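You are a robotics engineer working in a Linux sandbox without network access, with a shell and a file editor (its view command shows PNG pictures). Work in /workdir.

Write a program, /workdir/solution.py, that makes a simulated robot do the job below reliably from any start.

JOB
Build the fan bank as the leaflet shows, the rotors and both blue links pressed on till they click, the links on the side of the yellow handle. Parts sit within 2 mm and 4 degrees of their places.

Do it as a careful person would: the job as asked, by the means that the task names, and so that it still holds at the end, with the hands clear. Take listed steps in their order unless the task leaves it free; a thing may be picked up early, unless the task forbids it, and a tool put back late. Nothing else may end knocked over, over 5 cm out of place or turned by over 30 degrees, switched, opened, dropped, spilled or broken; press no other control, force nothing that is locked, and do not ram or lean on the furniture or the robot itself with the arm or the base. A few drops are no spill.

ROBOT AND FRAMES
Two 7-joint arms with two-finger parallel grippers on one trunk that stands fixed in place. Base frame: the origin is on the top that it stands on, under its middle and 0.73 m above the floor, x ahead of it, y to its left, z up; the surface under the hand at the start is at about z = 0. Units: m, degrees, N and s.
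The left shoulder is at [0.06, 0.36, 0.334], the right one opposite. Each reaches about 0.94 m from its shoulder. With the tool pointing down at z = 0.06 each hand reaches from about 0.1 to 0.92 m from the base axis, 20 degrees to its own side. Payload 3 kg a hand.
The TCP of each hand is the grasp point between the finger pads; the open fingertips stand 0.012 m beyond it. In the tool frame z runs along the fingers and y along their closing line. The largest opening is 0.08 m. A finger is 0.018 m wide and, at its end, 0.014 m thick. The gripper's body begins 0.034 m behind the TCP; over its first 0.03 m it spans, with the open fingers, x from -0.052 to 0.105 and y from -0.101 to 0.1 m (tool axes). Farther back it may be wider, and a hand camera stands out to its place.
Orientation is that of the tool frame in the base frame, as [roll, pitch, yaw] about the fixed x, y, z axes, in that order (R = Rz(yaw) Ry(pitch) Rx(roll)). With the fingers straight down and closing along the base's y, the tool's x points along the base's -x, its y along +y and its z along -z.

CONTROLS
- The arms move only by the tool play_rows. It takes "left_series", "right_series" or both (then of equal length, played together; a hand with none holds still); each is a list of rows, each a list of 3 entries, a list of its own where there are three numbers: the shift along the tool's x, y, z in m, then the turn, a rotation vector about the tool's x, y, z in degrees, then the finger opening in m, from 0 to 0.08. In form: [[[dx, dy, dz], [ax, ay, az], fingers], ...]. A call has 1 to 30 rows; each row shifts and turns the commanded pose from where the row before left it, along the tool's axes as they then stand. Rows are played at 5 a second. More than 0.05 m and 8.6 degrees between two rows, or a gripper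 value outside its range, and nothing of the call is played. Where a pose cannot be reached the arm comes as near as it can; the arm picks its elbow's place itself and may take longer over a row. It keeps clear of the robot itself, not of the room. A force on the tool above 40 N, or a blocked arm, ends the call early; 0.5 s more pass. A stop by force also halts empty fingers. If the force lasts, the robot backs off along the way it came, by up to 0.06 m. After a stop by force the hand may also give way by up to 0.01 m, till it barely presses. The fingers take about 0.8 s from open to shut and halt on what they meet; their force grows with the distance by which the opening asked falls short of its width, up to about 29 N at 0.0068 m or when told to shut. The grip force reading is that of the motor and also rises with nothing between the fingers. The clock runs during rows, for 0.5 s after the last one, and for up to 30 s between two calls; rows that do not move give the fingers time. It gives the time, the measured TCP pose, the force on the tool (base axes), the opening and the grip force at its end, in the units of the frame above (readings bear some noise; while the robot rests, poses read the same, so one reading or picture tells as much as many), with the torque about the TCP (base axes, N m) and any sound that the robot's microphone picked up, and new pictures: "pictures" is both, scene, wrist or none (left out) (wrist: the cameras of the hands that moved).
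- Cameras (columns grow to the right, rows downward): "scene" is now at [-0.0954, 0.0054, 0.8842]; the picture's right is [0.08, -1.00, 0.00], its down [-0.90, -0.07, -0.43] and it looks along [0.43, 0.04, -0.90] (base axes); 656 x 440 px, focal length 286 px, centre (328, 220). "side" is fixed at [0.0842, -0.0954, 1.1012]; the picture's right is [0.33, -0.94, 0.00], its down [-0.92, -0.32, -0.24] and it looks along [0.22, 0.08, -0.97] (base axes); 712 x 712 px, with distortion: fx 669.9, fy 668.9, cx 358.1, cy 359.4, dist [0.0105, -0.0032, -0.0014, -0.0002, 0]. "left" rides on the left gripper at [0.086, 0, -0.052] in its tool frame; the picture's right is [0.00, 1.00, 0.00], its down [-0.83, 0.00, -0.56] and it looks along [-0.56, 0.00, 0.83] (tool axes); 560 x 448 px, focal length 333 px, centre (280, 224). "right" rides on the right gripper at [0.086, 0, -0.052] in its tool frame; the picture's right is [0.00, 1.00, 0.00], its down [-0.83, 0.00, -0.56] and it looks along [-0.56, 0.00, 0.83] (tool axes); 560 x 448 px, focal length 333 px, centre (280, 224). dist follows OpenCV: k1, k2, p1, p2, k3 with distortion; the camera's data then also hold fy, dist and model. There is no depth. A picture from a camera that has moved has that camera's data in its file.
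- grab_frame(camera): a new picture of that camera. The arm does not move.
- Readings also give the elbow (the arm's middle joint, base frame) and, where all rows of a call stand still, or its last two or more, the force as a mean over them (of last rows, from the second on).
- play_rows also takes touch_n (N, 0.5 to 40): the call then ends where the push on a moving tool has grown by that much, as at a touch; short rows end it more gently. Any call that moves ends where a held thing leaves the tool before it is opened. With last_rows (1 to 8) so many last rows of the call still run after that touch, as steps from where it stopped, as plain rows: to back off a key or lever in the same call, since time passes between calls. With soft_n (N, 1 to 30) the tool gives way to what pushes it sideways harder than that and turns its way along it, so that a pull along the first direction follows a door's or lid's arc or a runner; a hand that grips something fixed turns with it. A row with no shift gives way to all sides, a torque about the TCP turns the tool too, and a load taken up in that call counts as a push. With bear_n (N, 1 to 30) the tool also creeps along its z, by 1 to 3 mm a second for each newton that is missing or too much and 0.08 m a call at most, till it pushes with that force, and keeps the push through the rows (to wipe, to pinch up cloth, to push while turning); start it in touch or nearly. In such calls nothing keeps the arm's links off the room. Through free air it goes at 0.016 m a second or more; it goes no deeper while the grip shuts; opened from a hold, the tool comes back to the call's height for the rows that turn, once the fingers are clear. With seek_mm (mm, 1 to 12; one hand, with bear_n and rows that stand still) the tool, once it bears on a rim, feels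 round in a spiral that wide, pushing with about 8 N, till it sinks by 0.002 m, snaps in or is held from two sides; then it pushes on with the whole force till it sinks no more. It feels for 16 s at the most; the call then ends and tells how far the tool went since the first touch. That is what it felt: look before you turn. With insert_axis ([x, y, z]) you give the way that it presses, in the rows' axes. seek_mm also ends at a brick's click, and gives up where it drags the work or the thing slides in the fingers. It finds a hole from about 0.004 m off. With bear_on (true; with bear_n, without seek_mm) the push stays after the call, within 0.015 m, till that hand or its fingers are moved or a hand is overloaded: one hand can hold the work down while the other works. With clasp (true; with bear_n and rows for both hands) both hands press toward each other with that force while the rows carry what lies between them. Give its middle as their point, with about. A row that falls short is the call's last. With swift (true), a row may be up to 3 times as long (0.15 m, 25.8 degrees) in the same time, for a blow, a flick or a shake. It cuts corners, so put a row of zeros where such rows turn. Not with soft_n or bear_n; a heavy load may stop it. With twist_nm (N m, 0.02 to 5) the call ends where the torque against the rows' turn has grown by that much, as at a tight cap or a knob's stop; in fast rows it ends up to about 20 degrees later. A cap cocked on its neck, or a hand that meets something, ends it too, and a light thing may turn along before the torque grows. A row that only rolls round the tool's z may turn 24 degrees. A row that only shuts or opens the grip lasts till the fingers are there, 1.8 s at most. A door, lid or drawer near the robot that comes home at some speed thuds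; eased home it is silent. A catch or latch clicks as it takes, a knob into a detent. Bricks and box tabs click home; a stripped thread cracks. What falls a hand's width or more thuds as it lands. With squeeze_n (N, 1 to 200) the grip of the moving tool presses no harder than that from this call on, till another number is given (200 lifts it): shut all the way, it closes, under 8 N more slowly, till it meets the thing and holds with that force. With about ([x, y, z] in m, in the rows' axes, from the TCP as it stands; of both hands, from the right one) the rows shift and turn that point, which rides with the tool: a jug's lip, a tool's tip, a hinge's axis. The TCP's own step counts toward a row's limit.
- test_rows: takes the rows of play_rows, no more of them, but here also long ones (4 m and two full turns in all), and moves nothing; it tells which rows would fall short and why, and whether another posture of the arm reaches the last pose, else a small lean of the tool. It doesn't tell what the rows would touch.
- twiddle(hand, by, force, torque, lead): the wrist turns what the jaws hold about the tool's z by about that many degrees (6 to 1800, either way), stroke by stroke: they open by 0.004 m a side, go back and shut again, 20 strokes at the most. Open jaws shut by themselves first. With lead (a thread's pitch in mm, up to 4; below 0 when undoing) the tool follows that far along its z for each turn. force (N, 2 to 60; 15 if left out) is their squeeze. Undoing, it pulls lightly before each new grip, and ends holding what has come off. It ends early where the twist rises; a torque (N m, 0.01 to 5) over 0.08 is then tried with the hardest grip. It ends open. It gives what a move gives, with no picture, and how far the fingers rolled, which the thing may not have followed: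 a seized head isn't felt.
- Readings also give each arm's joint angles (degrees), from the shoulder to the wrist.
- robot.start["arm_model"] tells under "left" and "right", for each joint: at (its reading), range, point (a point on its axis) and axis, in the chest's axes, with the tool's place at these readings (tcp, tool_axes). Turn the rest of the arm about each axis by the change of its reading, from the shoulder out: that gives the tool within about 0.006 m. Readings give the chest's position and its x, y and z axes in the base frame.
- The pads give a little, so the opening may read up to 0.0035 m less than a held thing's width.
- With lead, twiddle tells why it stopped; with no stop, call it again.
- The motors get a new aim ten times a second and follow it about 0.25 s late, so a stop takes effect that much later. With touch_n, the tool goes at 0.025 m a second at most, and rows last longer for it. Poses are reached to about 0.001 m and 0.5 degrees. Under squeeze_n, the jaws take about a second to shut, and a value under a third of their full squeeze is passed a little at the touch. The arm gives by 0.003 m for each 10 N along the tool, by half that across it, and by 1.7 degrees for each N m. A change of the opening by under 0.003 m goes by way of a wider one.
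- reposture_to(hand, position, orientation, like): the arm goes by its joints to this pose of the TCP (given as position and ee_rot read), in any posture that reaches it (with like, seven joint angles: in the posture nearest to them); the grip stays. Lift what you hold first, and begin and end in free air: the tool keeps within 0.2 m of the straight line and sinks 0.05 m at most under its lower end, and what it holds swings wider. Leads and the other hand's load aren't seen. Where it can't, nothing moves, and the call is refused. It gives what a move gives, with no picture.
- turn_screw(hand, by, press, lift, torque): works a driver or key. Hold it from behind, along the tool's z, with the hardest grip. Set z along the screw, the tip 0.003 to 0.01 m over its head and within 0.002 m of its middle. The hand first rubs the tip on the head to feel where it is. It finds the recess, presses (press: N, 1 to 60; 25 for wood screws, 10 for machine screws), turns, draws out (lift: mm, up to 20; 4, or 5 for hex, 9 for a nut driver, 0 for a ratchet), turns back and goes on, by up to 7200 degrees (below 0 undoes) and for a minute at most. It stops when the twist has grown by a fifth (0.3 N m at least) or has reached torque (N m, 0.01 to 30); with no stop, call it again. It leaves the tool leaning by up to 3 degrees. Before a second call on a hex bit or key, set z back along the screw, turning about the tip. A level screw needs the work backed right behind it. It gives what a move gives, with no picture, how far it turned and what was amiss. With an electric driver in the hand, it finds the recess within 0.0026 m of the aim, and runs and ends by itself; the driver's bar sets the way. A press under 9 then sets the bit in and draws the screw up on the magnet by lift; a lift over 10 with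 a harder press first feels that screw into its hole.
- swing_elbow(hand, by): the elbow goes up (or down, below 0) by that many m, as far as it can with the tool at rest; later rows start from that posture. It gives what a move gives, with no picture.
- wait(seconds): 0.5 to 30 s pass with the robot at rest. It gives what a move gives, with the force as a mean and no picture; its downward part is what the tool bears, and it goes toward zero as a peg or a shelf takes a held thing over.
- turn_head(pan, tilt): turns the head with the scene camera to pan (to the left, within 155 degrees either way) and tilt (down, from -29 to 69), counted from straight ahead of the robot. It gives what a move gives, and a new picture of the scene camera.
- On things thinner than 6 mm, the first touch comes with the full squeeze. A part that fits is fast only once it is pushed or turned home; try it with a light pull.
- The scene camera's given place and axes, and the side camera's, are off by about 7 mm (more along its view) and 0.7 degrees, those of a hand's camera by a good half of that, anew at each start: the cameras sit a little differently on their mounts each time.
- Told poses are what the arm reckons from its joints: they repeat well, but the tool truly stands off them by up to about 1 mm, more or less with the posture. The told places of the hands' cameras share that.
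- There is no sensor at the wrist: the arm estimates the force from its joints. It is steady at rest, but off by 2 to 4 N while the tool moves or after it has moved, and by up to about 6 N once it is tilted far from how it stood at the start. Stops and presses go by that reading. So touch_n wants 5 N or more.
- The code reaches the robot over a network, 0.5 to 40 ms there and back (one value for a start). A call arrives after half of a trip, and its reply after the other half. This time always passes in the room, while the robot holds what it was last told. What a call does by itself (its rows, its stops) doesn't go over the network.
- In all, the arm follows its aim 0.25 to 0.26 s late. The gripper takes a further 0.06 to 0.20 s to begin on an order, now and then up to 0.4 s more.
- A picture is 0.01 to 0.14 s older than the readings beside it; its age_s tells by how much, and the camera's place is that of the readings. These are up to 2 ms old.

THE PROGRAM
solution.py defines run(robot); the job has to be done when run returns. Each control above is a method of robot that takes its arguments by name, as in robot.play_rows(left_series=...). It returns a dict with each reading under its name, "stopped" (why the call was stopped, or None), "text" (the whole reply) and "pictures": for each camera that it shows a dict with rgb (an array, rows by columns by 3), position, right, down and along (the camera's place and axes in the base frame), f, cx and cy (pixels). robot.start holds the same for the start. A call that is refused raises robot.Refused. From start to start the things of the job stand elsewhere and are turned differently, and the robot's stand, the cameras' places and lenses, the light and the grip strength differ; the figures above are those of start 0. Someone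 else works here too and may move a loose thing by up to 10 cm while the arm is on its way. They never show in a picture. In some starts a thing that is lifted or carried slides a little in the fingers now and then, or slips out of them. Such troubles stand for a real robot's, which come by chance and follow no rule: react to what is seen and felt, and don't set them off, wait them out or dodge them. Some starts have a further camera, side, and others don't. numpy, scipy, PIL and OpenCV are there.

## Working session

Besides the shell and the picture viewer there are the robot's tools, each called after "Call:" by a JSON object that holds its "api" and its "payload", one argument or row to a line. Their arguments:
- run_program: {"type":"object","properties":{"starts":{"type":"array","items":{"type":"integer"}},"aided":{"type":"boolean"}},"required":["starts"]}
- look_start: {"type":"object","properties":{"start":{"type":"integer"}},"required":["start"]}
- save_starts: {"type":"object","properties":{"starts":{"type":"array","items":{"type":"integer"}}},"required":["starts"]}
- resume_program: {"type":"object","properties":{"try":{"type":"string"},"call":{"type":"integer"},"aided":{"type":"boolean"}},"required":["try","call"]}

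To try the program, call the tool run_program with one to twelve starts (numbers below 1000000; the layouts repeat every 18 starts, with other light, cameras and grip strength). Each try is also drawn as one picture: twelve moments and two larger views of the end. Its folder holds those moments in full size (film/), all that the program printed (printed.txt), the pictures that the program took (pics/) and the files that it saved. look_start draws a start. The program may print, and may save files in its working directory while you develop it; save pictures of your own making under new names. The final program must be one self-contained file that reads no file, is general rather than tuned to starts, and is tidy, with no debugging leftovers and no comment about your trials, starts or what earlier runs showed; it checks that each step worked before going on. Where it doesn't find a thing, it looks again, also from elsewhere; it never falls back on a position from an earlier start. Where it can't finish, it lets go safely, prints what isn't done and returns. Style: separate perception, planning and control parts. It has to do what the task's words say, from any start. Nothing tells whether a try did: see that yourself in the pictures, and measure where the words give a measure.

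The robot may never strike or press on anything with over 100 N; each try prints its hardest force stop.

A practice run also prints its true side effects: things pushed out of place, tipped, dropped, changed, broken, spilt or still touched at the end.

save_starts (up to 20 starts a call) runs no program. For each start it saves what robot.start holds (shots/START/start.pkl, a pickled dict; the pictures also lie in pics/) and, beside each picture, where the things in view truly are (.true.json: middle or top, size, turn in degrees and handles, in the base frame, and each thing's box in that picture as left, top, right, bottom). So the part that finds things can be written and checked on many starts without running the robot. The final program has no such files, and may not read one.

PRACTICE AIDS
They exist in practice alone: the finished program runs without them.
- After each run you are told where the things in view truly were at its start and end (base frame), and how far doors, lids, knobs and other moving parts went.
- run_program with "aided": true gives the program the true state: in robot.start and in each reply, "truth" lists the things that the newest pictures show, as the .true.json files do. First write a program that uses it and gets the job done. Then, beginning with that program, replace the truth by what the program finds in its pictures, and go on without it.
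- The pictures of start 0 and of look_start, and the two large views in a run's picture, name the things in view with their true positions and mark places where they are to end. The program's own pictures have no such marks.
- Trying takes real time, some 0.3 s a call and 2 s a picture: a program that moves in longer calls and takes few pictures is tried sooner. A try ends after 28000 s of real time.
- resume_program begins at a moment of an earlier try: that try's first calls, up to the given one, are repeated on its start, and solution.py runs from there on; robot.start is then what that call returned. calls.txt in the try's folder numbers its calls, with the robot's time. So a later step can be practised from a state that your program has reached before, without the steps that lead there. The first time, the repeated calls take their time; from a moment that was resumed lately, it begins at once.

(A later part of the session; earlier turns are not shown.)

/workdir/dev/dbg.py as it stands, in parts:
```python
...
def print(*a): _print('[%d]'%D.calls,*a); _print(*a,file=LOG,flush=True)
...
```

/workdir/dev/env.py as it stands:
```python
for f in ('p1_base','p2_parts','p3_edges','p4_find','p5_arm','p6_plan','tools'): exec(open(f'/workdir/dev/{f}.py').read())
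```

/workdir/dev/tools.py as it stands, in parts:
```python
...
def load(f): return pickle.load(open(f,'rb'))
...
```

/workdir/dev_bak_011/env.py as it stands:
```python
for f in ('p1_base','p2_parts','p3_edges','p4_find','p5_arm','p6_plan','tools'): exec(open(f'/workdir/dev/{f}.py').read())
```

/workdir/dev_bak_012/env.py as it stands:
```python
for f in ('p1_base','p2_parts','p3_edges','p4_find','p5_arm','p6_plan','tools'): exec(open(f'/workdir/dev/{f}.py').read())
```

```bash
cd /workdir && cat dev/p3_edges.py dev/p5_arm.py
```

```text
# ======================================================================================
# Perception: pictures, and fitting the edges of a model to them
# ======================================================================================

CHANNELS = {
    "r": lambda r, g, b: r,
    "g": lambda r, g, b: g,
    "b": lambda r, g, b: b,
    "light": lambda r, g, b: (r + g + b) / 3,
    "white": lambda r, g, b: np.minimum(r, b),
    "red": lambda r, g, b: r - 0.7 * g - 0.3 * b,
    "blue": lambda r, g, b: b - np.maximum(r, g),
    "yellow": lambda r, g, b: (r + g) / 2 - b,
    "gold": lambda r, g, b: np.minimum(r, 1.25 * g) - 1.5 * b,
    "pink": lambda r, g, b: (r + b) / 2 - g,
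    "teal": lambda r, g, b: g - r,
}

# The first and last hue in degrees, and the least saturation.
COLOURS = {"teal": (155, 202, 0.22), "blue": (207, 250, 0.33), "pale blue": (209, 250, 0.13),
           "yellow": (40, 65, 0.55), "pale yellow": (43, 65, 0.33), "red": (345, 381, 0.45)}

# The share of a model's visible outlines that a picture must bear out: to find the thing, to confirm it where
# it was put, and to follow it where it has just been seen.
GOOD_SHARE, FAIR_SHARE, WEAK_SHARE = 0.55, 0.45, 0.33


class View:
    """One picture with the pose of its camera and the bodies that block its sight."""

    def __init__(self, picture, camera=None, blockers=()):
        self.rgb = np.asarray(picture["rgb"])
        self.camera = camera or told_camera(picture)
        self.focal = np.array([picture["f"], picture.get("fy", picture["f"])], float)
        self.centre = np.array([picture["cx"], picture["cy"]], float) - 0.5
        self.dist = np.array(picture.get("dist", np.zeros(5)), float)
        self.blockers = list(blockers)
        self._channels = {}

    def blocked_by(self, blockers):
        """The same view with more bodies in its way, each a pose and a solid."""
        view = copy.copy(self)
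        view.blockers = self.blockers + blockers
        return view

    def within(self, frame):
        """The same view for poses that are given in this frame."""
        view, back = copy.copy(self), frame.inv()
        view.camera, view.blockers = back @ self.camera, [(back @ pose, solid) for pose, solid in self.blockers]
        return view

    def channel(self, name):
        if name not in self._channels:
            mixed = CHANNELS[name](*cv2.split(self.rgb.astype(np.float32)))
            self._channels[name] = cv2.GaussianBlur(mixed, (0, 0), 0.7)
        return self._channels[name]

    def mask(self, colour):
        first, last, least = COLOURS[colour]
        smooth = cv2.GaussianBlur(self.rgb.astype(np.float32) / 255, (0, 0), 0.8)
        hue, saturation, value = cv2.split(cv2.cvtColor(smooth, cv2.COLOR_RGB2HSV))
        return ((hue - first) % 360 < last - first) & (saturation > least) & (value > 0.1)

    def depth(self, points):
        return self.camera.inv()(points)[..., 2]

    def project(self, points, camera=None):
        local = (camera or self.camera).inv()(points)
        depth = np.maximum(local[..., 2], 1e-3)
        x, y = local[..., 0] / depth, local[..., 1] / depth
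        if self.dist.any():
            k1, k2, p1, p2, k3 = self.dist
            r2 = np.minimum(x * x + y * y, 2.0)
            gain = 1 + r2 * (k1 + r2 * (k2 + r2 * k3))
            x, y = (x * gain + 2 * p1 * x * y + p2 * (r2 + 2 * x * x),
                    y * gain + 2 * p2 * x * y + p1 * (r2 + 2 * y * y))
        return np.stack([x, y], -1) * self.focal + self.centre

    def rays(self, pixels):
        K = np.array([[self.focal[0], 0, self.centre[0]], [0, self.focal[1], self.centre[1]], [0, 0, 1]])
        flat = cv2.undistortPoints(np.asarray(pixels, float).reshape(-1, 1, 2), K, self.dist)[:, 0]
        return unit(np.c_[flat, np.ones(len(flat))] @ self.camera.R.T)

    def on_plane(self, pixels, z):
        rays = self.rays(pixels)
        return self.camera.p + rays * ((z - self.camera.p[2]) / np.minimum(rays[:, 2:], -1e-3))

    def sees(self, points, border=3.0):
        pixels = self.project(points)
        seen = np.all((pixels > border) & (pixels < np.array(self.rgb.shape[1::-1]) - 1 - border), 1)
        for pose, solid in self.blockers:
            back = pose.inv()
            seen &= ~solid.hides(back(self.camera.p), back(points), 1.0 * MM)
        return seen

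    def sample(self, channel, pixels):
        return ndimage.map_coordinates(self.channel(channel), [pixels[..., 1], pixels[..., 0]],
                                       order=1, mode="nearest")


def told_camera(picture):
    axes = np.stack([picture["right"], picture["down"], picture["along"]], 1)
    return Pose(picture["position"], Rotation.from_matrix(axes).as_matrix())


class Outline:
    """The outline of a convex cloud of model points, along which a colour channel steps.

    sign is 1 where the channel is higher inside and -1 where it is lower; with no channel, any step counts.
    keep picks the stretches that can be trusted; behind lists solids of the same part that may hide it.
    """

    def __init__(self, vertices, channel=None, sign=1, keep=None, behind=(), spacing=3.0):
        self.vertices, self.channel, self.sign = vertices, channel, sign
        self.keep, self.behind, self.spacing = keep, behind, spacing

    def at(self, pose):
        """The same outline in a frame in which its part has this pose."""
        behind = [Solid(pose(solid.vertices)) for solid in self.behind]
        keep = self.keep and (lambda points: self.keep(pose.inv()(points)))
        return Outline(pose(self.vertices), self.channel, self.sign, keep, behind, self.spacing)

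    def unsigned(self):
        return Outline(self.vertices, None, 1, self.keep, self.behind, self.spacing)

    def hidden_by(self, solids):
        return Outline(self.vertices, self.channel, self.sign, self.keep, [*self.behind, *solids], self.spacing)

    def trace(self, view, pose):
        """Visible points of the outline, in the part's frame, with their outward normals in the picture."""
        world = pose(self.vertices)
        if view.depth(world).min() < 0.005:
            return np.zeros((0, 3)), np.zeros((0, 2))
        pixels = view.project(world)
        ring = cv2.convexHull(pixels.astype(np.float32), returnPoints=False)[:, 0]
        after = np.roll(ring, -1)
        sides = pixels[after] - pixels[ring]
        ends = np.r_[0, np.cumsum(np.linalg.norm(sides, axis=1))]
        count = int(np.clip(ends[-1] / self.spacing, 12, 300))
        at = (np.arange(count) + 0.5) * ends[-1] / count
        k = np.clip(np.searchsorted(ends, at) - 1, 0, len(ring) - 1)
        share = ((at - ends[k]) / np.maximum(ends[k + 1] - ends[k], 1e-9))[:, None]
        points = self.vertices[ring[k]] * (1 - share) + self.vertices[after[k]] * share
        normals = unit(sides[k][:, ::-1] * [1, -1])
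        eye = pose.inv()(view.camera.p)
        seen = view.sees(pose(points))
        for solid in self.behind:
            seen &= ~solid.hides(eye, points, 0.5 * MM)
        if self.keep:
            seen &= self.keep(points)
        return points[seen], normals[seen]


def find_steps(view, outline, pixels, normals, reach):
    """Offset along each normal to the outline's colour step within reach, and how steep that step is."""
    offsets = np.arange(-reach - 1.5, reach + 1.51, 0.5)
    lines = pixels[:, None] + normals[:, None] * offsets[:, None]
    across = normals[:, None, ::-1] * [1, -1]

    def fall(channel):
        profile = sum(view.sample(channel, lines + side * across) for side in (-0.7, 0, 0.7)) / 3
        return (profile[:, :-4] - profile[:, 4:]) / 2

    slope = outline.sign * fall(outline.channel) if outline.channel else np.sqrt(sum(fall(c) ** 2 for c in "rgb") / 3)
    offsets = offsets[2:-2]
    inner = slope[:, 1:-1]
    peaks = np.where((inner >= slope[:, :-2]) & (inner >= slope[:, 2:]), inner, 0)
    best = (np.sqrt(np.maximum(peaks, 0)) / (1 + (offsets[1:-1] / reach) ** 2)).argmax(1)
    rows = np.arange(len(best))
    a, b, c = (slope[rows, best + i] for i in range(3))
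    fine = np.clip(0.5 * (a - c) / np.minimum(a - 2 * b + c, -1e-6), -0.5, 0.5)
    return offsets[best + 1] + 0.5 * fine, peaks[rows, best]


class Matches:
    """Points of a model's outlines, each with the place in a picture where its edge was found."""

    def __init__(self, view, outlines, pose, reach):
        self.view = view
        parts = [(np.zeros((0, 3)), np.zeros((0, 2)), np.zeros((0, 2)), np.zeros(0))]
        for outline in outlines:
            points, normals = outline.trace(view, pose)
            if len(points):
                pixels = view.project(pose(points))
                offset, steepness = find_steps(view, outline, pixels, normals, reach)
                parts.append((points, normals, pixels + normals * offset[:, None],
                              np.clip((steepness - 1.5) / 4.0, 0, 1)))
        self.points, self.normals, self.found, self.weights = map(np.concatenate, zip(*parts))

    def misses(self, pose, camera=None):
        """By how many pixels each point misses its edge."""
        return dot(self.view.project(pose(self.points), camera) - self.found, self.normals)


class Fit:
    """A model's pose with the share of its visible outlines that the picture bears out, to about slack pixels."""

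    def __init__(self, view, outlines, pose, slack=1.1):
        matches = Matches(view, outlines, pose, round(1.6 * slack))
        self.pose = pose
        self.support = np.sqrt(matches.weights) * np.exp(-(matches.misses(pose) / slack) ** 2)
        self.share = self.support.sum() / max(len(self.support), 40)
        self.good = self.share > GOOD_SHARE


def spread(shift, height, tilt, yaw):
    """How far a guess may be off: sideways and up in mm, in tilt and yaw in degrees."""
    return np.r_[np.array([shift, shift, height]) * MM, np.radians([tilt, tilt, yaw])]


def robust_step(misses, weights, drift, doubt, reach):
    """The change of the unknowns that brings misses(change) near zero, leaving out stray edges.

    drift is how far the unknowns have come from their guess, and doubt how far that guess may be off.
    """
    count = len(doubt)
    base = misses(np.zeros(count))
    J = np.stack([(misses(1e-5 * e) - base) / 1e-5 for e in np.eye(count)], 1)
    prior, step = np.diag(1 / doubt ** 2), np.zeros(count)
    for cut in np.array([1.5, 1.0, 0.7, 0.6]) * reach:
        trust = weights * np.maximum(1 - ((base + J @ step) / cut) ** 2, 0) ** 2
        step = -np.linalg.solve(J.T @ (J * trust[:, None]) + prior, J.T @ (trust * base) + prior @ drift)
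    return step


def fit_model(view, outlines, guess, doubt, reaches=(8, 5, 3, 2, 2), start=None):
    """Pull a model's outlines onto the picture's edges, looking for them so many pixels away in each round."""
    pose = start or guess
    for reach in reaches:
        matches = Matches(view, outlines, pose, reach)
        pose = pose.nudged(robust_step(lambda step: matches.misses(pose.nudged(step)), matches.weights,
                                       guess.step_to(pose), doubt, reach))
    return Fit(view, outlines, pose)


def best_fit(view, outlines, guesses, doubt):
    """Fit from many guesses, going on with the better ones after each stage."""
    field = [(guess, None) for guess in guesses]
    for reaches in ((10, 6), (5, 3), (3, 2, 2)):
        field = [(guess, fit_model(view, outlines, guess, doubt, reaches, fit and fit.pose)) for guess, fit in field]
        field = sorted(field, key=lambda entry: -entry[1].share)[:max(3, len(field) // 3)]
    return field[0][1]
# ======================================================================================
# Planning: the arm's kinematics and shape
# ======================================================================================

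def angle_about(axis, u, v):
    """The angle about the axis that takes u to v."""
    return np.arctan2(dot(np.cross(u, v), axis), dot(u, v) - dot(u, axis) * dot(v, axis))


def angles_for_dot(axis, u, v, value):
    """Both angles by which u turns about the axis till its dot product with v is value (nan if none)."""
    along = dot(u, axis) * dot(v, axis)
    a, b = dot(u, v) - along, dot(np.cross(axis, u), v)
    with np.errstate(invalid="ignore", divide="ignore"):
        half = np.arccos((value - along) / np.hypot(a, b))
    return np.arctan2(b, a) + half, np.arctan2(b, a) - half


# Balls that cover each link: (joint at whose point it is measured, x, y, z, radius) in mm, with the arm
# upright at zero readings, x ahead and y toward the other arm.
LINK_BALLS = [
    [(1, 0, 0, -160, 66), (1, 0, -15, -100, 66), (1, 0, -25, 0, 66), (1, 0, -75, 0, 62)],
    [(1, 0, 25, 0, 66), (1, 0, 75, 0, 62), (1, 0, 25, 90, 66), (1, 0, 0, 160, 64)],
    [(2, 0, 0, -90, 64), (2, 40, 30, -45, 62), (3, 0, 60, 0, 60), (3, 0, 20, 0, 60)],
    [(3, 0, -20, 0, 60), (3, 0, -60, 0, 60), (3, -45, -30, 45, 62), (3, -82, 0, 95, 64)],
    [(4, 0, 0, -220, 64), (4, 0, 45, -170, 55), (4, 0, 80, -120, 45), (4, 0, 88, -65, 46), (4, 0, 75, 0, 58)],
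    [(4, 0, 0, 0, 56), (4, -45, 0, 0, 56), (4, -88, 0, -40, 52), (4, -88, 0, 20, 54)],
    [(6, 0, 0, -30, 54), (6, 0, 62, -35, 30), (6, 0, -62, -35, 30), (6, -55, 0, -28, 18)],
]


class Chain:
    """Forward and closed-form inverse kinematics of one arm, and the balls that cover it."""

    def __init__(self, model, chest):
        self.at, self.range = np.radians(model["at"]), np.radians(model["range"])
        self.point = chest(model["point"])
        self.axis = unit(np.array(model["axis"]) @ chest.R.T)
        self.tool = chest @ Pose(model["tcp"], Rotation.from_matrix(np.array(model["tool_axes"]).T).as_matrix())
        upright = self.frames(np.zeros((1, 7)))
        joints = [R[0] @ p + t[0] for p, (R, t) in zip(self.point, upright)]
        inward = np.array([1, -np.sign(joints[0][1]), 1]) * MM
        self.balls = [(np.array([joints[b[0]] + inward * b[1:4] for b in link]) - t[0]) @ R[0]
                      for link, (R, t) in zip(LINK_BALLS, upright)]
        self.radii = np.array([b[4] for link in LINK_BALLS for b in link]) * MM
        self.link_of = np.array([k for k, link in enumerate(LINK_BALLS) for _ in link])

    def frames(self, q):
        """For each link, the rotations and shifts that take it from the model's posture to the postures q."""
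        R, t, out = np.eye(3), np.zeros(3), []
        for k in range(7):
            step = spin(self.axis[k], q[:, k] - self.at[k])
            t = t + apply(R, self.point[k] - step @ self.point[k])
            R = R @ step
            out.append((R, t))
        return out

    def tool_of(self, frames):
        R, t = frames[-1]
        return R @ self.tool.p + t, R @ self.tool.R

    def balls_of(self, frames):
        return np.concatenate([b @ R.transpose(0, 2, 1) + t[:, None] for b, (R, t) in zip(self.balls, frames)], 1)

    def pose(self, q):
        p, R = self.tool_of(self.frames(q[None]))
        return Pose(p[0], R[0])

    def jacobian(self, frames):
        tcp, _ = self.tool_of(frames)
        axes = np.stack([R @ a for a, (R, _) in zip(self.axis, frames)], 1)
        points = np.stack([R @ p + t for p, (R, t) in zip(self.point, frames)], 1)
        return np.concatenate([np.cross(axes, tcp[:, None] - points), axes], 2).transpose(0, 2, 1)

    def track(self, q, pose):
        """Follow a nearby pose with the least motion of the joints; gives postures, their frames and misses."""
        for _ in range(3):
            frames = self.frames(q)
            p, R = self.tool_of(frames)
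            error = np.c_[pose.p - p, 0.5 * np.cross(R, pose.R, axis=-2).sum(-1)]
            if np.abs(error).max() < 1e-4:
                break
            J = self.jacobian(frames)
            pull = np.linalg.solve(J @ J.transpose(0, 2, 1) + 1e-5 * np.eye(6), error[..., None])
            q = q + np.clip((J.transpose(0, 2, 1) @ pull)[..., 0], -0.4, 0.4)
        return q, frames, np.linalg.norm(error, axis=1)

    def margins(self, q):
        """How far each joint is from its nearer end, in degrees."""
        return np.degrees(np.minimum(q - self.range[:, 0], self.range[:, 1] - q))

    def postures(self, pose, step=3.0):
        """The postures that reach the pose, for readings of the last joint that many degrees apart."""
        a, P = self.axis, self.point
        d7 = np.arange(*self.range[6], np.radians(step)) - self.at[6]
        G7 = pose.R @ self.tool.R.T
        G6 = G7 @ spin(a[6], -d7)
        wrist = pose.p + G7 @ (P[6] - self.tool.p) + G6 @ (P[5] - P[6]) - P[1]
        fore, upper = P[5] - P[3], P[1] - P[3]
        wrist_in_6 = apply(G6.transpose(0, 2, 1), wrist)
        found = []
        for d4 in angles_for_dot(a[3], fore, upper, (fore @ fore + upper @ upper - dot(wrist, wrist)) / 2):
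            R4 = spin(a[3], d4)
            wrist_in_4 = apply(R4.transpose(0, 2, 1), R4 @ fore - upper)
            for d6 in angles_for_dot(a[5], wrist_in_6, a[4], wrist_in_4 @ a[4]):
                R6 = spin(a[5], d6)
                d5 = angle_about(a[4], apply(R6, wrist_in_6), wrist_in_4)
                G3 = G6 @ (R4 @ spin(a[4], d5) @ R6).transpose(0, 2, 1)
                for d2 in angles_for_dot(a[1], a[2], a[0], G3 @ a[2] @ a[0]):
                    R2 = spin(a[1], d2)
                    d1 = angle_about(a[0], R2 @ a[2], G3 @ a[2])
                    R3 = (spin(a[0], d1) @ R2).transpose(0, 2, 1) @ G3
                    found.append(np.stack([d1, d2, angle_about(a[2], a[1], R3 @ a[1]), d4, d5, d6, d7], 1))
        middle = self.range.mean(1)
        q = wrap(np.concatenate(found) + self.at - middle, 2 * np.pi) + middle
        q = q[np.isfinite(q).all(1)]
        return q[self.margins(q).min(1) > 0]
```

```bash
cd /workdir && cat dev/t_acc.py dev/tools.py dev/t_m.py && ls runs/014_start118 | head -30 && python dev/t_acc.py 014 | head -40
```

```text
exec(open('/workdir/dev/env.py').read())
for d in sorted(sum((glob.glob('/workdir/runs/%s_*'%a) for a in sys.argv[1:]),[])):
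    R=os.path.basename(d); fs=sorted(glob.glob(d+'/v*.pkl'))
    if not fs: continue
    st=int(R.split('start')[1]); B=np.array([t for t in truth(st) if 'board' in t['name']][0]['centre'])
    T=load(fs[-1])['truth'] or []; line=R
    for nm,x0,ys in (('filter',-66,[0]),('housing',-60,SLOTS),('link',-101.25,(-47,47))):
        line+=' %s:'%nm[0]
        for t in sorted((t for t in T if nm in t['name']),key=lambda t:t['centre'][1]):
            c=(np.array(t['centre'])-B)*1000; y=min(ys,key=lambda y:abs(y-c[1])); line+=' (%+.0f,%+.0f)'%(c[0]-x0,c[1]-y)
    print(line)
print(T[:2])
import pickle,glob,os,json,time,sys
np.set_printoptions(precision=2,suppress=True,linewidth=170)
def draw(view,outlines,pose,sc=2,box=None,im=None):
    im=cv2.resize(view.rgb[...,::-1],None,fx=sc,fy=sc,interpolation=cv2.INTER_CUBIC) if im is None else im[::-1,::-1].copy()
    m=Matches(view,outlines,pose,2); px=view.project(pose(m.points)); h=Fit(view,outlines,pose).support>0.4
    for p,ok in zip(px,h):
        q=(p+0.5)*sc-0.5
        cv2.circle(im,(int(q[0]*16),int(q[1]*16)),14,(0,255,0) if ok else (0,0,255),-1,cv2.LINE_AA,4)
    if box is not None and len(px):
        c=(px.min(0)+px.max(0))/2*sc; w,h=box
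        im=cv2.getRectSubPix(im,(w,h),(float(c[0]),float(c[1])))
    return im[::-1,::-1].copy()
def grid(ims,cols,name='a'):
    H=max(i.shape[0] for i in ims);W=max(i.shape[1] for i in ims)
    ims=[cv2.copyMakeBorder(i,0,H-i.shape[0],0,W-i.shape[1],0) for i in ims]
    while len(ims)%cols: ims.append(np.zeros_like(ims[0]))
    cv2.imwrite('/workdir/v/'+name+'.png',np.vstack([np.hstack(ims[i:i+cols]) for i in range(0,len(ims),cols)]))
def load(f): return pickle.load(open(f,'rb'))
def ps(p): return 'None' if p is None else '%s %s'%((p.p*1000).round(1),Rotation.from_matrix(p.R).as_euler('xyz',degrees=True).round(1))
def dp(a,b): return 'None' if b is None else 'd%s %s'%((a.step_to(b)[:3]*1000).round(1),np.degrees(a.step_to(b)[3:]).round(1))
def truth(s):
    th={}
    for f in glob.glob(f'/workdir/shots/{s%18}/pics/*.true.json'):
        for t in json.load(open(f))['things']: th[(t['name'],tuple(t['centre']))]=t
    return list(th.values())
class Shot:
    def __init__(s,run,n,mount=None):
        d=s.d=load('/workdir/runs/%s/v%03d.pkl'%(run,n)); s.tool=Pose(*d['tool']); s.w=d['w']; s.mount=mount or Pose(*d['mount'])
        s.view=View(d,s.tool@s.mount,finger_blockers(s.tool,s.w))
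        s.bench=b=Bench(Pose(*d['board']),Pose(*d['leaf'])); b.loose=[Part(KINDS[k],Pose(*p)) for k,p in d['loose']]
        if 'carrier' in d: b.carrier=Pose(*d['carrier'])
        b.fitted=[(KINDS[k],i) for k,i in d['fitted']]
        s.load=d['load'] and Part(KINDS[d['load'][0]],Pose(*d['load'][1]))
exec(open('/workdir/dev/env.py').read())
R=sys.argv[1]; ims=[]
_b,_f=best_fit,fit_model
class D: pass
def best_fit(*a,**k): D.s=r=_b(*a,**k); return r
def fit_model(*a,**k): D.s=r=_f(*a,**k); D.a=a; return r
for n in map(int,sys.argv[2:]):
    s=Shot(R,n); v=s.view; b=s.bench; line='%d'%n; t0=time.time(); im=None
    if s.load:
        h=measure_hold(v,s.tool,s.load); sh=Fit(v,LOOKS[s.load.kind].held,s.tool@(h or s.load.pose)@LOOKS[s.load.kind].pivot).share
        line+=' %s hold %s %s %.2f'%(s.load.kind.name,dp(s.load.pose,h),(h.p*1000).round(1) if h else '',sh)
        im=draw(v,LOOKS[s.load.kind].held,s.tool@(h or s.load.pose)@LOOKS[s.load.kind].pivot,1)
        v=v.blocked_by(blockers_of(Part(s.load.kind,s.tool@(h or s.load.pose))))
    if np.linalg.norm(s.tool.p[:2]-b.carrier.p[:2])<0.12:
        c=measure_carrier(v,b.fitted,b.carrier,spread(3,1,.3,.7)); line+=' carrier %s %.2f'%(dp(b.carrier,c),D.s.share); im=draw(v,D.a[1],c or b.carrier,1,im=im)
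    elif not s.load:
        p=min(b.loose,key=lambda p:np.linalg.norm((p.pose.p-s.tool.p)[:2])); r=measure(v,p,b); line+=' %s %s %.2f'%(p.kind.name,ps(r),Fit(v,LOOKS[p.kind].outlines,r or p.pose).share); im=draw(v,LOOKS[p.kind].outlines,r or p.pose,1)
    print(line,'%.1fs'%(time.time()-t0)); cv2.putText(im,str(n),(5,20),0,0.6,(0,0,255),2); ims.append(im)
grid(ims[:12],4)
calls.txt
film
film.png
log.txt
pics
printed.txt
solution.py
v001.pkl
v002.pkl
v003.pkl
v004.pkl
v005.pkl
v006.pkl
v007.pkl
v008.pkl
v009.pkl
v010.pkl
v011.pkl
v012.pkl
v013.pkl
v014.pkl
v015.pkl
v016.pkl
v017.pkl
v018.pkl
v019.pkl
v020.pkl
v021.pkl
v022.pkl
v023.pkl
014_start108 f: (+0,+1) h: (-1,+1) (+0,+1) (+0,+1) l: (-1,+1) (-1,+1)
014_start109 f: (+1,+0) h: (+0,+0) (+0,+0) (+0,+0) l: (+0,+0) (+0,+0)
014_start110 f: (-1,+0) h: (+0,+1) (+0,+1) (+0,+1) l: (+0,+1) (+0,+1)
014_start111 f: (+0,+0) h: (-1,+1) (+0,+0) (-1,+1) l: (-1,+0) (-1,+0)
014_start112 f: (+0,-1) h: (+1,+1) (+0,+0) (+0,+0) l: (+0,+0) (+0,+0)
014_start113 f: (+1,+0) h: (+0,+1) (+0,+1) (+1,+1) l: (+0,+1) (+0,+1)
014_start114 f: (+0,+0) h: (+0,+0) (-1,+0) (+0,+0) l: (-1,+0) (-1,+0)
014_start115 f: (-1,-1) h: (+0,+0) (+0,+0) (-1,+0) l: (+0,+0) (-1,+0)
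014_start116 f: (+0,+1) h: (+1,+0) (+0,+1) (+0,+1) l: (+0,+0) (+0,+0)
014_start117 f: (+0,+1) h: (-1,+1) (+0,+1) (+0,+1) l: (+0,+1) (+0,+1)
014_start118 f: (+0,-1) h: (+0,+0) (-1,+0) (-2,+0) l: (-1,+0) (-1,+0)
014_start119 f: (+0,+1) h: (+0,+0) (+0,+0) (+0,+0) l: (+395,-99) (+0,+0)
[{'name': 'dust filter', 'centre': [0.294, -0.014, 0.028], 'size': [0.288, 0.108, 0.018], 'yaw': -90.0, 'tilt': 0, 'foot_top_z': [0.019, 0.037]}, {'name': 'fan housing', 'centre': [0.3, -0.109, 0.035], 'size': [0.092, 0.092, 0.025], 'yaw': -180.0, 'tilt': 0, 'foot_top_z': [0.022, 0.047]}]
```

```bash
cd /workdir && cut -c1-190 runs/014_start118/log.txt | sed -n 1,200p
```

```text
[28 33s] calib 5 mount [ 0.4 -0.3 -1.3] [-0.3  0.  -0.2] carrier [250. -65.  19.] [ 0.  -0.  -0.1]
[32 37s] v6 stock F(403,-63,24/t0) R(354,-399,33/t0) R(229,-409,33/t0) R(229,-289,34/t0) L(328,-320,18/t90) L(479,-367,6/t0)
[55 67s] calib 5 mount [3.2 1.3 1.5] [-0.1  0.  -0.1] carrier [250.  -64.7  19. ] [-0. -0.  0.]
[59 72s] v12 stock R(354,-399,33/t0) R(229,-409,33/t0) R(229,-289,34/t0) L(328,-320,18/t90) L(479,-367,6/t0) F(402,-65,24/t0) H(381,178,38/t0) H(312,319,38/t0) H(234,162,38/t0)
[63 88s] v13 stock R(354,-399,33/t0) R(229,-409,33/t0) R(229,-289,34/t0) L(479,-367,6/t0) H(312,319,38/t0) H(234,162,38/t0) F(401,-64,25/t0) H(381,178,39/t0) L(328,-320,18/t90)
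[63 88s] PLAN dust filter [401.9 -64.8  25.8] [0.  0.  0.1] left cost 0.6 lean 10 open 64 seat [ 44  21  10 130   8  35  47]
[68 105s]   v14 measure dust filter [401.9 -64.8  25.6] [0.1 0.  0. ] d[ 0.1 -0.  -0.2] [ 0.1  0.  -0. ] 0.77   TRUE [396. -65.  32.] y-90.0 t0
[73 110s]     sink to 57.7 F7 left -0.1 F [-1.3  0.3  0. ]
[74 110s]   v15 measure dust filter [402.6 -65.   24.7] [-0.   0.4 -0.1] d[ 0.7 -0.1 -0.9] [-0.1  0.4 -0.1] 0.61   TRUE [396. -65.  32.] y-90.0 t0
[79 116s]     sink to 41.0 F7 left 0.6 F [-1.  -2.4  1. ]
[80 117s]     grasp True 49.3 36.2
[82 119s]   v16 hold d[ 0.1  0.  -0.1] [ 0.  0. -0.] 0.96
[85 121s]   v17 hold d[ 0.2 -0.  -0.1] [ 0.  0. -0.] 0.84
[85 121s]   v17 carrier d[ 0.1 -0.1  0.4] [-0.  0. -0.] 0.88
[90 126s]     sink to 56.6 F7 left 0.0 F [-0.6 -0.4 -0.3]
[91 126s]   v18 hold d[ 0.2 -0.  -0. ] [ 0.  0. -0.] 0.94
[91 126s]   v18 carrier d[-0.2  0.  -0.1] [ 0. -0. -0.] 0.63
[97 134s]     sink to 33.3 F7 left 4.4 F [ 1.5 -0.5 -0.6]
[97 134s]     pressed dust filter left -0.7 d[ 1.1 -1.  -0.7] [-0.2  0.2  0. ]
[100 137s]   v19 carrier d[ 0.  -0.1 -0.1] [ 0.1 -0.1  0. ] 0.89
[100 137s]   v19 measure dust filter [250.7 -65.8  21.8] [0.1 0.  0.1] d[ 0.7 -0.9 -0.4] [0.  0.1 0.1] 0.72   TRUE [245. -66.  28.] y-90.0 t0
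[100 137s]   SEATED dust filter 0
[100 137s] PLAN housing [234.9 162.9  39. ] [-0.  0. 90.] left cost 1.3 lean 19 open 37 seat [ 37  -5  10 167  11  37   7]
[105 145s]   v20 measure housing [234.9 163.1  38.8] [ 0.1 -0.  90. ] d[ 0.1  0.2 -0.1] [0.  0.1 0. ] 0.84   TRUE [235. 163.  27.] y-90.0 t0
[106 148s]     sink to 56.7 F7 left -0.2 F [-1.5 -1.9  0. ]
[107 148s]   v21 measure housing [234.7 163.1  38.9] [ 0.1 -0.2 90. ] d[-0.2 -0.   0.1] [ 0.1  0.1 -0. ] 0.87   TRUE [235. 163.  27.] y-90.0 t0
[112 153s]     sink to 33.8 F7 left 0.8 F [-1.4 -1.7  0.7]
[113 155s]     grasp True 22.4 36.1
[115 157s]   v22 hold d[-0.2 -0.2  0.2] [0. 0. 0.] 0.97
[119 160s]   v23 hold d[-0.  -0.   0.1] [-0.   0.1  0. ] 0.97
[119 160s]   v23 carrier d[-0.3 -0.3  0.3] [0. 0. 0.] 0.97
[124 166s]     sink to 58.2 F7 left 0.3 F [-1.3 -0.8  0.5]
[125 166s]   v24 hold d[ 0.  0. -0.] [0.  0.1 0. ] 0.98
[125 166s]   v24 carrier d[ 0.1  0.2 -0. ] [ 0. -0.  0.] 0.95
[131 173s]     sink to 38.1 F7 left 4.7 F [-1.3 -0.1  0.7]
[131 173s]     pressed housing left -0.4 d[ 0.4 -0.2 -0.4] [ 0.  -0.2  0. ]
[134 176s]   v25 carrier d[ 0.  -0.2  0.1] [0.1 0.2 0. ] 0.84
[134 176s]   v25 measure housing [ 250.  -159.2   46.9] [ 0.1  0.1 -0.2] d[ 0.  -0.  -0.1] [-0.1 -0.2 -0.2] 0.87   TRUE [ 250. -159.   35.] y-90.0 t0
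[134 176s]   SEATED housing 0
[134 176s] PLAN housing [381.8 178.5  39. ] [-0.  -0.  25.1] left cost 0.4 lean 0 open 37 seat [ 23   4   6 161  -1  15  -5]
[137 180s]   v26 measure housing [381.8 178.2  38.7] [ 0.2 -0.  25. ] d[-0.  -0.3 -0.3] [ 0.2  0.1 -0. ] 0.90   TRUE [382. 178.  27.] y25.0 t0
[142 185s]     sink to 54.5 F7 left 0.3 F [-0.5 -0.7  1. ]
[143 185s]   v27 measure housing [381.8 178.   38.9] [ 0.2 -0.  25. ] d[ 0.1 -0.1  0.1] [-0.  0. -0.] 0.90   TRUE [382. 178.  27.] y25.0 t0
[148 190s]     sink to 31.4 F7 left 0.2 F [-0.9 -0.1  1.9]
[149 192s]     grasp True 22.8 36.0
[151 193s]   v28 hold d[ 0.1 -0.2  0.2] [-0.1 -0.1  0.1] 0.97
[154 196s]   v29 hold d[ 0.  0. -0.] [-0.  0. -0.] 0.97
[154 196s]   v29 carrier d[-0.1 -0.1  0.3] [ 0.   0.  -0.1] 0.89
[159 201s]     sink to 55.3 F7 left 0.6 F [-0.3 -0.6  0.2]
[160 201s]   v30 hold d[-0.  0. -0.] [0.1 0.  0. ] 0.97
[160 201s]   v30 carrier d[ 0.3  0.3 -0.1] [ 0.  -0.   0.1] 0.94
[166 209s]     sink to 35.0 F7 left 4.5 F [-0.1  0.3  1.5]
[166 209s]     pressed housing left -0.6 d[-0.1  0.1 -0.6] [ 0.  -0.1  0. ]
[169 212s]   v31 carrier d[-0.  -0.2 -0.4] [-0.1 -0.2  0.1] 0.86
[169 212s]   v31 measure housing [249.6 -64.8  46.8] [ 0.2 -0.   0.1] d[-0.   0.   0.1] [ 0.2  0.1 -0. ] 0.90   TRUE [250. -65.  35.] y0.0 t0
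[169 212s]   SEATED housing 1
[169 212s] PLAN housing [312.6 319.1  39. ] [-0.   0.  16.5] right cost 1.1 lean 0 open 37 seat [ 41  57  39  80 -39  57  42]
[178 226s]   v32 measure housing [313.4 318.9  38.8] [-0.1  0.3 16.3] d[ 0.8 -0.1 -0.2] [-0.2  0.2 -0.2] 0.81   TRUE [313. 319.  27.] y107.0 t0
[181 230s]     sink to 54.7 F7 left -0.2 F [-1.  -0.7 -1.1]
[182 230s]   v33 measure housing [313.2 318.7  38.8] [-0.2  0.3 16.3] d[-0.2 -0.2 -0. ] [-0.1 -0.  -0.1] 0.83   TRUE [313. 319.  27.] y107.0 t0
[187 235s]     sink to 31.3 F7 left -0.6 F [ 0.  -1.2 -0.8]
[188 237s]     grasp True 22.8 36.0
[190 239s]   v34 hold d[-0.2 -0.1  0.3] [-0.2 -0.2 -0.1] 0.88
[194 243s]   v35 hold d[0.  0.  0.1] [ 0.   0.1 -0. ] 0.94
[194 243s]   v35 carrier d[ 0.1 -0.4 -0.5] [ 0.2  0.1 -0.1] 0.78
[199 248s]     sink to 53.9 F7 left -0.1 F [ 0.4  0.5 -1. ]
[200 248s]   v36 hold d[ 0.  -0.1 -0. ] [ 0.   0.1 -0. ] 0.97
[200 248s]   v36 carrier d[ 0.  -0.2 -0.2] [-0.   0.  -0.1] 0.74
[206 256s]     sink to 33.6 F7 left 5.0 F [-0.3 -0.2  0. ]
[206 256s]     pressed housing left -0.1 d[-0.1  0.3 -0.1] [-0.2  0.   0.2]
[209 259s]   v37 carrier d[0.  0.3 0. ] [0.  0.2 0.1] 0.73
[209 259s]   v37 measure housing [250.1  29.   46.8] [-0.1  0.4  0.1] d[-0.1  0.   0.3] [-0.2  0.   0.2] 0.77   TRUE [250.  29.  35.] y90.0 t0
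[209 259s]   SEATED housing 2
[209 259s] PLAN rotor [ 230.  -289.6   34. ] [ 0. -0. -0.] left cost 1.4 lean -9 open 45 seat [ 28  55  52 101 -51  43 -18]
[218 273s]   v38 measure rotor [ 230.  -289.7   33.9] [ 0. -0. -0.] d[ 0.  -0.1 -0.1] [ 0. -0.  0.] 0.82   TRUE [ 230. -290.   24.] y-90.0 t0
[223 278s]     sink to 50.8 F7 left 0.4 F [ 1.1 -0.3  1.5]
[224 278s]   v39 measure rotor [ 229.9 -289.8   33.9] [-0. -0.  0.] d[-0.2 -0.2 -0. ] [-0.  0.  0.] 0.86   TRUE [ 230. -290.   24.] y-90.0 t0
[229 283s]     sink to 40.5 F7 left 0.3 F [0.2 1.2 0.3]
[230 284s]     grasp True 30.3 36.0
[232 286s]   v40 hold d[-0.2 -0.3 -0.2] [-0.1  0.1  0. ] 0.87
[236 290s]   v41 hold d[-0.  -0.1  0. ] [-0.1 -0.1  0. ] 0.91
[236 290s]   v41 carrier d[-0.2  0.1 -0.6] [-0.4 -0.7  0.4] 0.70
[241 294s]     sink to 77.4 F7 left -0.6 F [-0.5  0.6  0.9]
[242 294s]   v42 hold d[-0. -0.  0.] [-0.1  0.1  0. ] 0.94
[242 294s]   v42 carrier d[-0.1 -0.3 -0.3] [-0.1  0.   0.1] 0.64
[247 302s]    ! play_rows heard: snap
[248 303s]     sink to 47.6 F7 left 5.4 F [0.2 1.7 0.8]
[248 303s]     pressed rotor left 0.3 d[-0.   0.3  0.3] [ 0.3  0.3 -0.2]
[251 306s]   v43 carrier d[0.3 0.6 0.7] [ 0.4  0.3 -0.2] 0.80
[251 306s]   v43 measure rotor [ 250.1 -159.    46.3] [-0.  -0.   0.2] d[ 0.1 -0.1  0.4] [0.1 0.4 0. ] 0.88   TRUE [ 250. -159.   36.] y-60.0 t0
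[251 306s]   SEATED rotor 0
[251 306s] PLAN rotor [ 229.9 -409.3   34. ] [0. 0. 0.] left cost 3.8 lean -19 open 45 seat [ 43  76  57  61 -41  59 -63]
[256 313s]   v44 measure rotor [ 229.7 -409.8   34. ] [-0.  0.  0.] d[-0.1 -0.4 -0. ] [-0. -0.  0.] 0.85   TRUE [ 230. -410.   24.] y-90.0 t0
[261 318s]     sink to 51.8 F7 left -0.6 F [ 0.2 -0.4  0.3]
[262 318s]   v45 measure rotor [ 229.4 -410.1   34. ] [-0.  0.  0.] d[-0.3 -0.3  0. ] [0. 0. 0.] 0.82   TRUE [ 230. -410.   24.] y-90.0 t0
[267 323s]     sink to 41.5 F7 left 0.6 F [-0.6 -0.6  0.8]
[268 324s]     grasp True 30.3 35.2
[270 326s]   v46 hold d[-0.1 -0.3 -0.1] [-0.1  0.1  0. ] 0.84
[276 333s]   v47 hold d[ 0. -0.  0.] [ 0.1 -0.1 -0.1] 0.86
[276 333s]   v47 carrier d[ 0.2  0.7 -0.2] [ 0.   0.  -0.3] 0.87
[281 338s]     sink to 78.3 F7 left -0.9 F [1.6 1.6 0. ]
[282 338s]   v48 hold d[-0.  0.  0.] [ 0. -0. -0.] 0.86
[282 338s]   v48 carrier d[ 0.  -0.1 -0.1] [ 0.  -0.1 -0. ] 0.80
[287 346s]    ! play_rows heard: snap
[288 347s]     sink to 48.6 F7 left 5.6 F [ 0.5  1.3 -0.5]
[288 347s]     pressed rotor left 0.5 d[-0.  -0.5  0.5] [-0.1  0.1 -0.1]
[291 349s]   v49 carrier d[-0.   0.1  0.3] [-0.  0.  0.] 0.87
[291 349s]   v49 measure rotor [250.1 -65.2  46. ] [-0.  -0.   0.1] d[ 0.3 -0.4  0.1] [-0. -0.  0.] 0.84   TRUE [250. -65.  36.] y0.0 t0
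[291 349s]   SEATED rotor 1
[291 349s] PLAN rotor [ 354.5 -399.5   34. ] [ 0.  0. -0.] left cost 0.9 lean -9 open 45 seat [ 58  66  18  56 -16  52 -17]
[295 356s]   v50 measure rotor [ 354.7 -400.4   34. ] [-0.  0. -0.] d[ 0.2 -0.8  0.1] [-0. -0. -0.] 0.88   TRUE [ 355. -400.   24.] y-90.0 t0
[300 361s]     sink to 50.9 F7 left -0.9 F [-0.4 -0.1 -0.6]
[301 361s]   v51 measure rotor [ 354.7 -400.1   34. ] [-0. -0. -0.] d[-0.   0.3 -0.1] [ 0. -0. -0.] 0.84   TRUE [ 355. -400.   24.] y-90.0 t0
[306 366s]     sink to 40.6 F7 left 0.3 F [ 0.2  1.2 -0.1]
[307 367s]     grasp True 30.3 36.3
[309 369s]   v52 hold d[-0.1 -0.3 -0.1] [ 0.  0. -0.] 0.87
[314 375s]   v53 hold d[-0. -0.  0.] [ 0.1  0.  -0. ] 0.93
[314 375s]   v53 carrier d[ 0.2  0.6 -0.3] [0.2 0.1 0. ] 0.89
[319 380s]     sink to 77.4 F7 left 0.1 F [-0.3  1.6  0.5]
[320 380s]   v54 hold d[-0. -0.  0.] [ 0.1 -0.  -0. ] 0.95
[320 380s]   v54 carrier d[-0.2 -0.4 -0. ] [-0.  -0.1  0. ] 0.89
[325 388s]    ! play_rows heard: snap
[326 389s]     sink to 47.8 F7 left 5.2 F [0.7 1.  1. ]
[326 389s]     pressed rotor left 0.1 d[-0.5 -0.2  0.1] [-0.  -0.1  0.3]
[329 392s]   v55 carrier d[-0.   0.1 -0.4] [-0.  -0.2  0.1] 0.87
[329 392s]   v55 measure rotor [249.5  28.8  45.4] [-0.  -0.   0.3] d[ 0.3 -0.6 -0.1] [-0.1  0.1  0. ] 0.82   TRUE [250.  29.  36.] y-59.0 t0
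[329 392s]   SEATED rotor 2
[334 398s] v56 stock L(328,-320,18/t90) L(477,-367,6/t0)
[334 398s] PLAN link [ 328.2 -320.7   18.5] [  90.     0.  -156.2] left cost 2.0 lean 45 open 37 stand [  52   47   13   91 -129    4  -61]
[341 408s]   v57 measure link [ 328.3 -320.6   18.5] [  90.    0. -156.] d[ 0.1  0.1 -0. ] [0.  0.  0.1] 0.94   TRUE [ 327. -318.   19.] y-156.0 t90
[346 414s]     sink to 41.4 F7 left 0.0 F [ 0.2  3.7 -0.2]
[347 414s]   v58 measure link None None 0.00 
the link is not where it was seen
[353 422s] v59 stock L(287,-375,18/t90) L(478,-367,6/t0)
[357 428s] v60 stock L(478,-367,6/t0) L(287,-375,18/t90)
[357 428s] PLAN link [ 287.  -376.    18.5] [  90.     0.  -157.6] left cost 3.0 lean 45 open 37 stand [  64   51    3   84 -109    0  -74]
[363 436s]   v61 measure link [ 287.2 -375.5   18.5] [  90.    -0.  -157.5] d[ 0.2  0.5 -0. ] [0.  0.  0.1] 0.93   TRUE [ 286. -373.   19.] y-157.0 t90
[368 441s]     sink to 41.3 F7 left -0.8 F [ 0.6  2.2 -0.4]
[369 441s]   v62 measure link [ 287.4 -375.7   18.2] [  84.9    0.1 -157.7] d[ 0.2 -0.2 -0.3] [ 4.7  1.8 -0.2] 0.92   TRUE [ 286. -373.   19.] y-157.0 t90
[374 446s]     sink to 30.7 F7 left -0.8 F [-0.2  3.2 -0.5]
[375 448s]     grasp True 25.2 36.1
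[377 450s]   v63 hold d[ 0.3 -0.2  0.5] [ 0.2 -0.9 -0.2] 0.75
[384 459s]   v64 hold d[-0.1 -0.  -0.2] [-0.1  0.8  0.1] 0.96
[384 459s]   v64 stand d[-0.1 -0.5 -0. ] [0.1 0.1 0.2] 0.91
[389 464s]     sink to 47.7 F7 left -0.3 F [-0.8  0.1  0.7]
[390 464s]   v65 hold d[ 0. -0. -0.] [ 0.2  0.1 -0.1] 0.99
[390 464s]   v65 stand d[ 0.3  0.1 -0.2] [-0.  0.  0.] 0.74
[396 470s]     sink to 31.9 F7 left 5.5 F [-2.5  1.4  0.9]
[402 477s] v66 stock L(413,-260,21/t0)
[402 477s] PLAN link [ 413.9 -260.1   21.9] [  0.   -0.  -89.2] left cost 0.4 lean 0 open 37 seat [58 47  3 86 -3 48 63]
[405 480s]   v67 measure link [ 414.2 -260.1   22. ] [ -0.   -0.  -89.5] d[ 0.3 -0.   0. ] [ 0.   0.  -0.2] 0.91   TRUE [ 414. -260.   25.] y91.0 t0
[410 485s]     sink to 50.5 F7 left 0.0 F [-0.7  0.7 -0.7]
[411 485s]   v68 measure link [ 413.8 -260.2   21.9] [ -0.   -0.  -89.5] d[-0.4 -0.  -0.1] [-0.  0. -0.] 0.88   TRUE [ 414. -260.   25.] y91.0 t0
[416 490s]     sink to 36.4 F7 left 0.5 F [0.3 0.1 0.2]
[417 491s]     grasp True 25.2 36.0
[419 493s]   v69 hold d[-0.1 -0.1  0.1] [ 0.5 -0.3  0.2] 0.96
[423 497s]   v70 hold d[-0.1  0.   0.1] [-0.3 -0.7  0.2] 0.97
[423 497s]   v70 carrier d[-0.1 -0.3 -0.2] [ 0.1  0.1 -0. ] 0.80
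[428 502s]     sink to 72.4 F7 left 0.1 F [-0.9  1.4  0.9]
[429 502s]   v71 hold d[-0.1 -0.   0. ] [-0.1  0.1  0. ] 0.97
[429 502s]   v71 carrier d[0.  0.1 0.1] [ 0. -0. -0.] 0.74
[434 508s]    ! play_rows heard: snap
[435 509s]     sink to 56.9 F7 left 5.2 F [-0.9  1.5  0.9]
[435 509s]     pressed link left 0.1 d[ 0.1 -0.1  0.1] [-0.   0.2 -0.2]
[438 512s]   v72 carrier d[ 0.2 -0.1 -0.1] [-0.  -0.  -0.1] 0.78
[438 512s]   v72 measure link [ 208.8 -112.    46.9] [ 0.  -0.  89.3] d[ 0.  -0.1  0.1] [-0.1 -0.  -0.7] 0.79   TRUE [ 209. -112.   50.] y90.0 t0
[438 512s]   SEATED link 0
[443 518s] v73 stock L(478,-367,6/t0)
[449 527s] v74 stock L(480,-370,7/t0)
[449 527s] PLAN link [ 480.3 -370.6    7. ] [ -0.   -0.  122.3] right cost 1.9 lean 0 open 37 seat [ -8   9   6 152  -3  19 -32]
[457 541s]   v75 measure link [ 478.1 -368.     6.9] [ -0.    0.  121.9] d[-2.2  2.6 -0.1] [ 0.  -0.  -0.4] 0.89   TRUE [ 478. -368.   10.] y-58.0 t0
[462 547s]     sink to 35.4 F7 left 0.3 F [-0.1 -0.4 -0.7]
[463 547s]   v76 measure link [ 478.7 -367.7    5.7] [  1.8  -0.2 121.9] d[ 0.7  0.3 -1.2] [-0.8  1.6  0. ] 0.94   TRUE [ 478. -368.   10.] y-58.0 t0
[469 552s]     sink to 25.7 F7 left 0.4 F [ 0.1 -0.8  1.1]
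[470 554s]     grasp True 24.8 35.6
[472 556s]   v77 hold d[-0.1 -0.1  0.1] [-0.  -0.7  0.7] 0.99
[476 560s]   v78 hold d[-0.   0.  -0.1] [-0.2  0.1  0.1] 0.96
[476 560s]   v78 carrier d[-0.1 -0.2 -0.2] [0.  0.1 0.1] 0.72
[477 562s]     sink to 77.9 F7 left -0.4 F [-0.4 -2.1 -1.2]
[478 562s]   v79 hold d[-0. -0.  0.] [-0.1 -0.5  0.1] 0.98
[478 562s]   v79 carrier d[0.2 0.2 0.2] [-0. -0.  0.] 0.68
[483 568s]    ! play_rows heard: snap
[484 569s]     sink to 62.5 F7 left 4.0 F [ 0.7 -1.6  0.2]
[484 569s]     pressed link left -1.1 d[ 0.4 -0.4 -1.1] [-0.1 -0.2  0.3]
[487 571s]   v80 carrier d[-0.8 -0.1 -0.2] [0.1 0.1 0.2] 0.73
[487 571s]   v80 measure link [207.8 -18.2  46.9] [ 0. -0. 91.] d[ 0.3  0.1 -0. ] [-0.1 -0.2  0.6] 0.81   TRUE [208. -18.  50.] y-89.0 t0
[487 571s]   SEATED link 1
[491 575s]   v81 FIND carrier d[-1.2 -0.2  0.3] [-0.  -0.2  0.1] 0.77
[491 575s]   v81 carrier d[ 0. -0.  0.] [-0. -0. -0.] 0.77
[491 575s]   v81 measure housing [ 249.  -159.2   47.5] [ 0.1  0.  -0.1] d[ 0.  -0.2  0.1] [ 0.1  0.2 -0.4] 0.77   TRUE [ 250. -159.   35.] y-90.0 t0
[491 575s]   SEATED housing 0
[491 575s]   v81 carrier d[ 0. -0.  0.] [-0. -0. -0.] 0.77
[491 575s]   v81 measure housing [248.8 -65.   46.4] [-0.  -0.   0.4] d[ 0.2 -0.  -0.9] [0.  0.2 0.1] 0.82   TRUE [249. -65.  35.] y1.0 t0
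[491 575s]   SEATED housing 1
[491 575s]   v81 carrier d[ 0. -0.  0.] [-0. -0. -0.] 0.77
[491 575s]   v81 measure housing [247.8  29.5  46.7] [0.  0.  0.2] d[-0.3  0.4 -0.5] [ 0.1  0.2 -0.1] 0.76   TRUE [248.  29.  35.] y90.0 t0
[491 575s]   SEATED housing 2
[491 575s]   v81 carrier d[ 0. -0.  0.] [-0. -0. -0.] 0.77
[491 575s]   v81 measure rotor [ 249.  -159.4   45.6] [ 0.  -0.   0.3] d[ 0.  -0.5 -0.8] [ 0.   0.2 -0. ] 0.92   TRUE [ 250. -159.   36.] y-60.0 t0
[491 575s]   SEATED rotor 0
```

```bash
cd /workdir && cat > dev/t_x.py <<'EOF'
exec(open('/workdir/dev/env.py').read())
for n in (13,37,72,79,80,81):
    T=load('/workdir/runs/014_start118/v%03d.pkl'%n)['truth'] or []
    print(n,[(t['name'],t['centre'],t['yaw']) for t in T if any(k in t['name'] for k in ('carrier','filter','housing'))])
EOF
python dev/t_x.py; tail -30 runs/014_start118/printed.txt | cut -c1-400
```

```text
13 [('dust filter', [0.396, -0.065, 0.032], -90.0), ('fan housing', [0.235, 0.163, 0.027], -90.0), ('fan housing', [0.313, 0.319, 0.027], 107.0), ('fan housing', [0.382, 0.178, 0.027], 25.0), ('fan carrier', [0.246, -0.065, 0.024], -90.0)]
37 [('dust filter', [0.245, -0.066, 0.028], -90.0), ('fan housing', [0.25, -0.159, 0.035], -90.0), ('fan housing', [0.25, 0.029, 0.035], 90.0), ('fan housing', [0.25, -0.065, 0.035], 0.0), ('fan carrier', [0.246, -0.065, 0.024], -90.0)]
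72 [('dust filter', [0.245, -0.066, 0.028], -90.0), ('fan housing', [0.25, -0.159, 0.035], -90.0), ('fan housing', [0.249, 0.029, 0.035], 90.0), ('fan housing', [0.25, -0.065, 0.035], 0.0), ('fan carrier', [0.246, -0.065, 0.024], -90.0)]
79 [('dust filter', [0.245, -0.066, 0.028], -90.0), ('fan housing', [0.25, -0.159, 0.035], -90.0), ('fan housing', [0.249, 0.029, 0.035], 90.0), ('fan housing', [0.25, -0.065, 0.035], 0.0), ('fan carrier', [0.246, -0.065, 0.024], -90.0)]
80 [('dust filter', [0.244, -0.066, 0.028], -90.0), ('fan housing', [0.25, -0.159, 0.035], -90.0), ('fan housing', [0.248, 0.029, 0.035], 90.0), ('fan housing', [0.249, -0.065, 0.035], 1.0), ('fan carrier', [0.245, -0.065, 0.024], -90.0)]
81 [('dust filter', [0.244, -0.066, 0.028], -90.0), ('fan housing', [0.25, -0.159, 0.035], -90.0), ('fan housing', [0.248, 0.029, 0.035], 90.0), ('fan housing', [0.249, -0.065, 0.035], 1.0), ('fan carrier', [0.245, -0.065, 0.024], -90.0)]
[347] the link is not where it was seen
[491] The fan bank is built.
```

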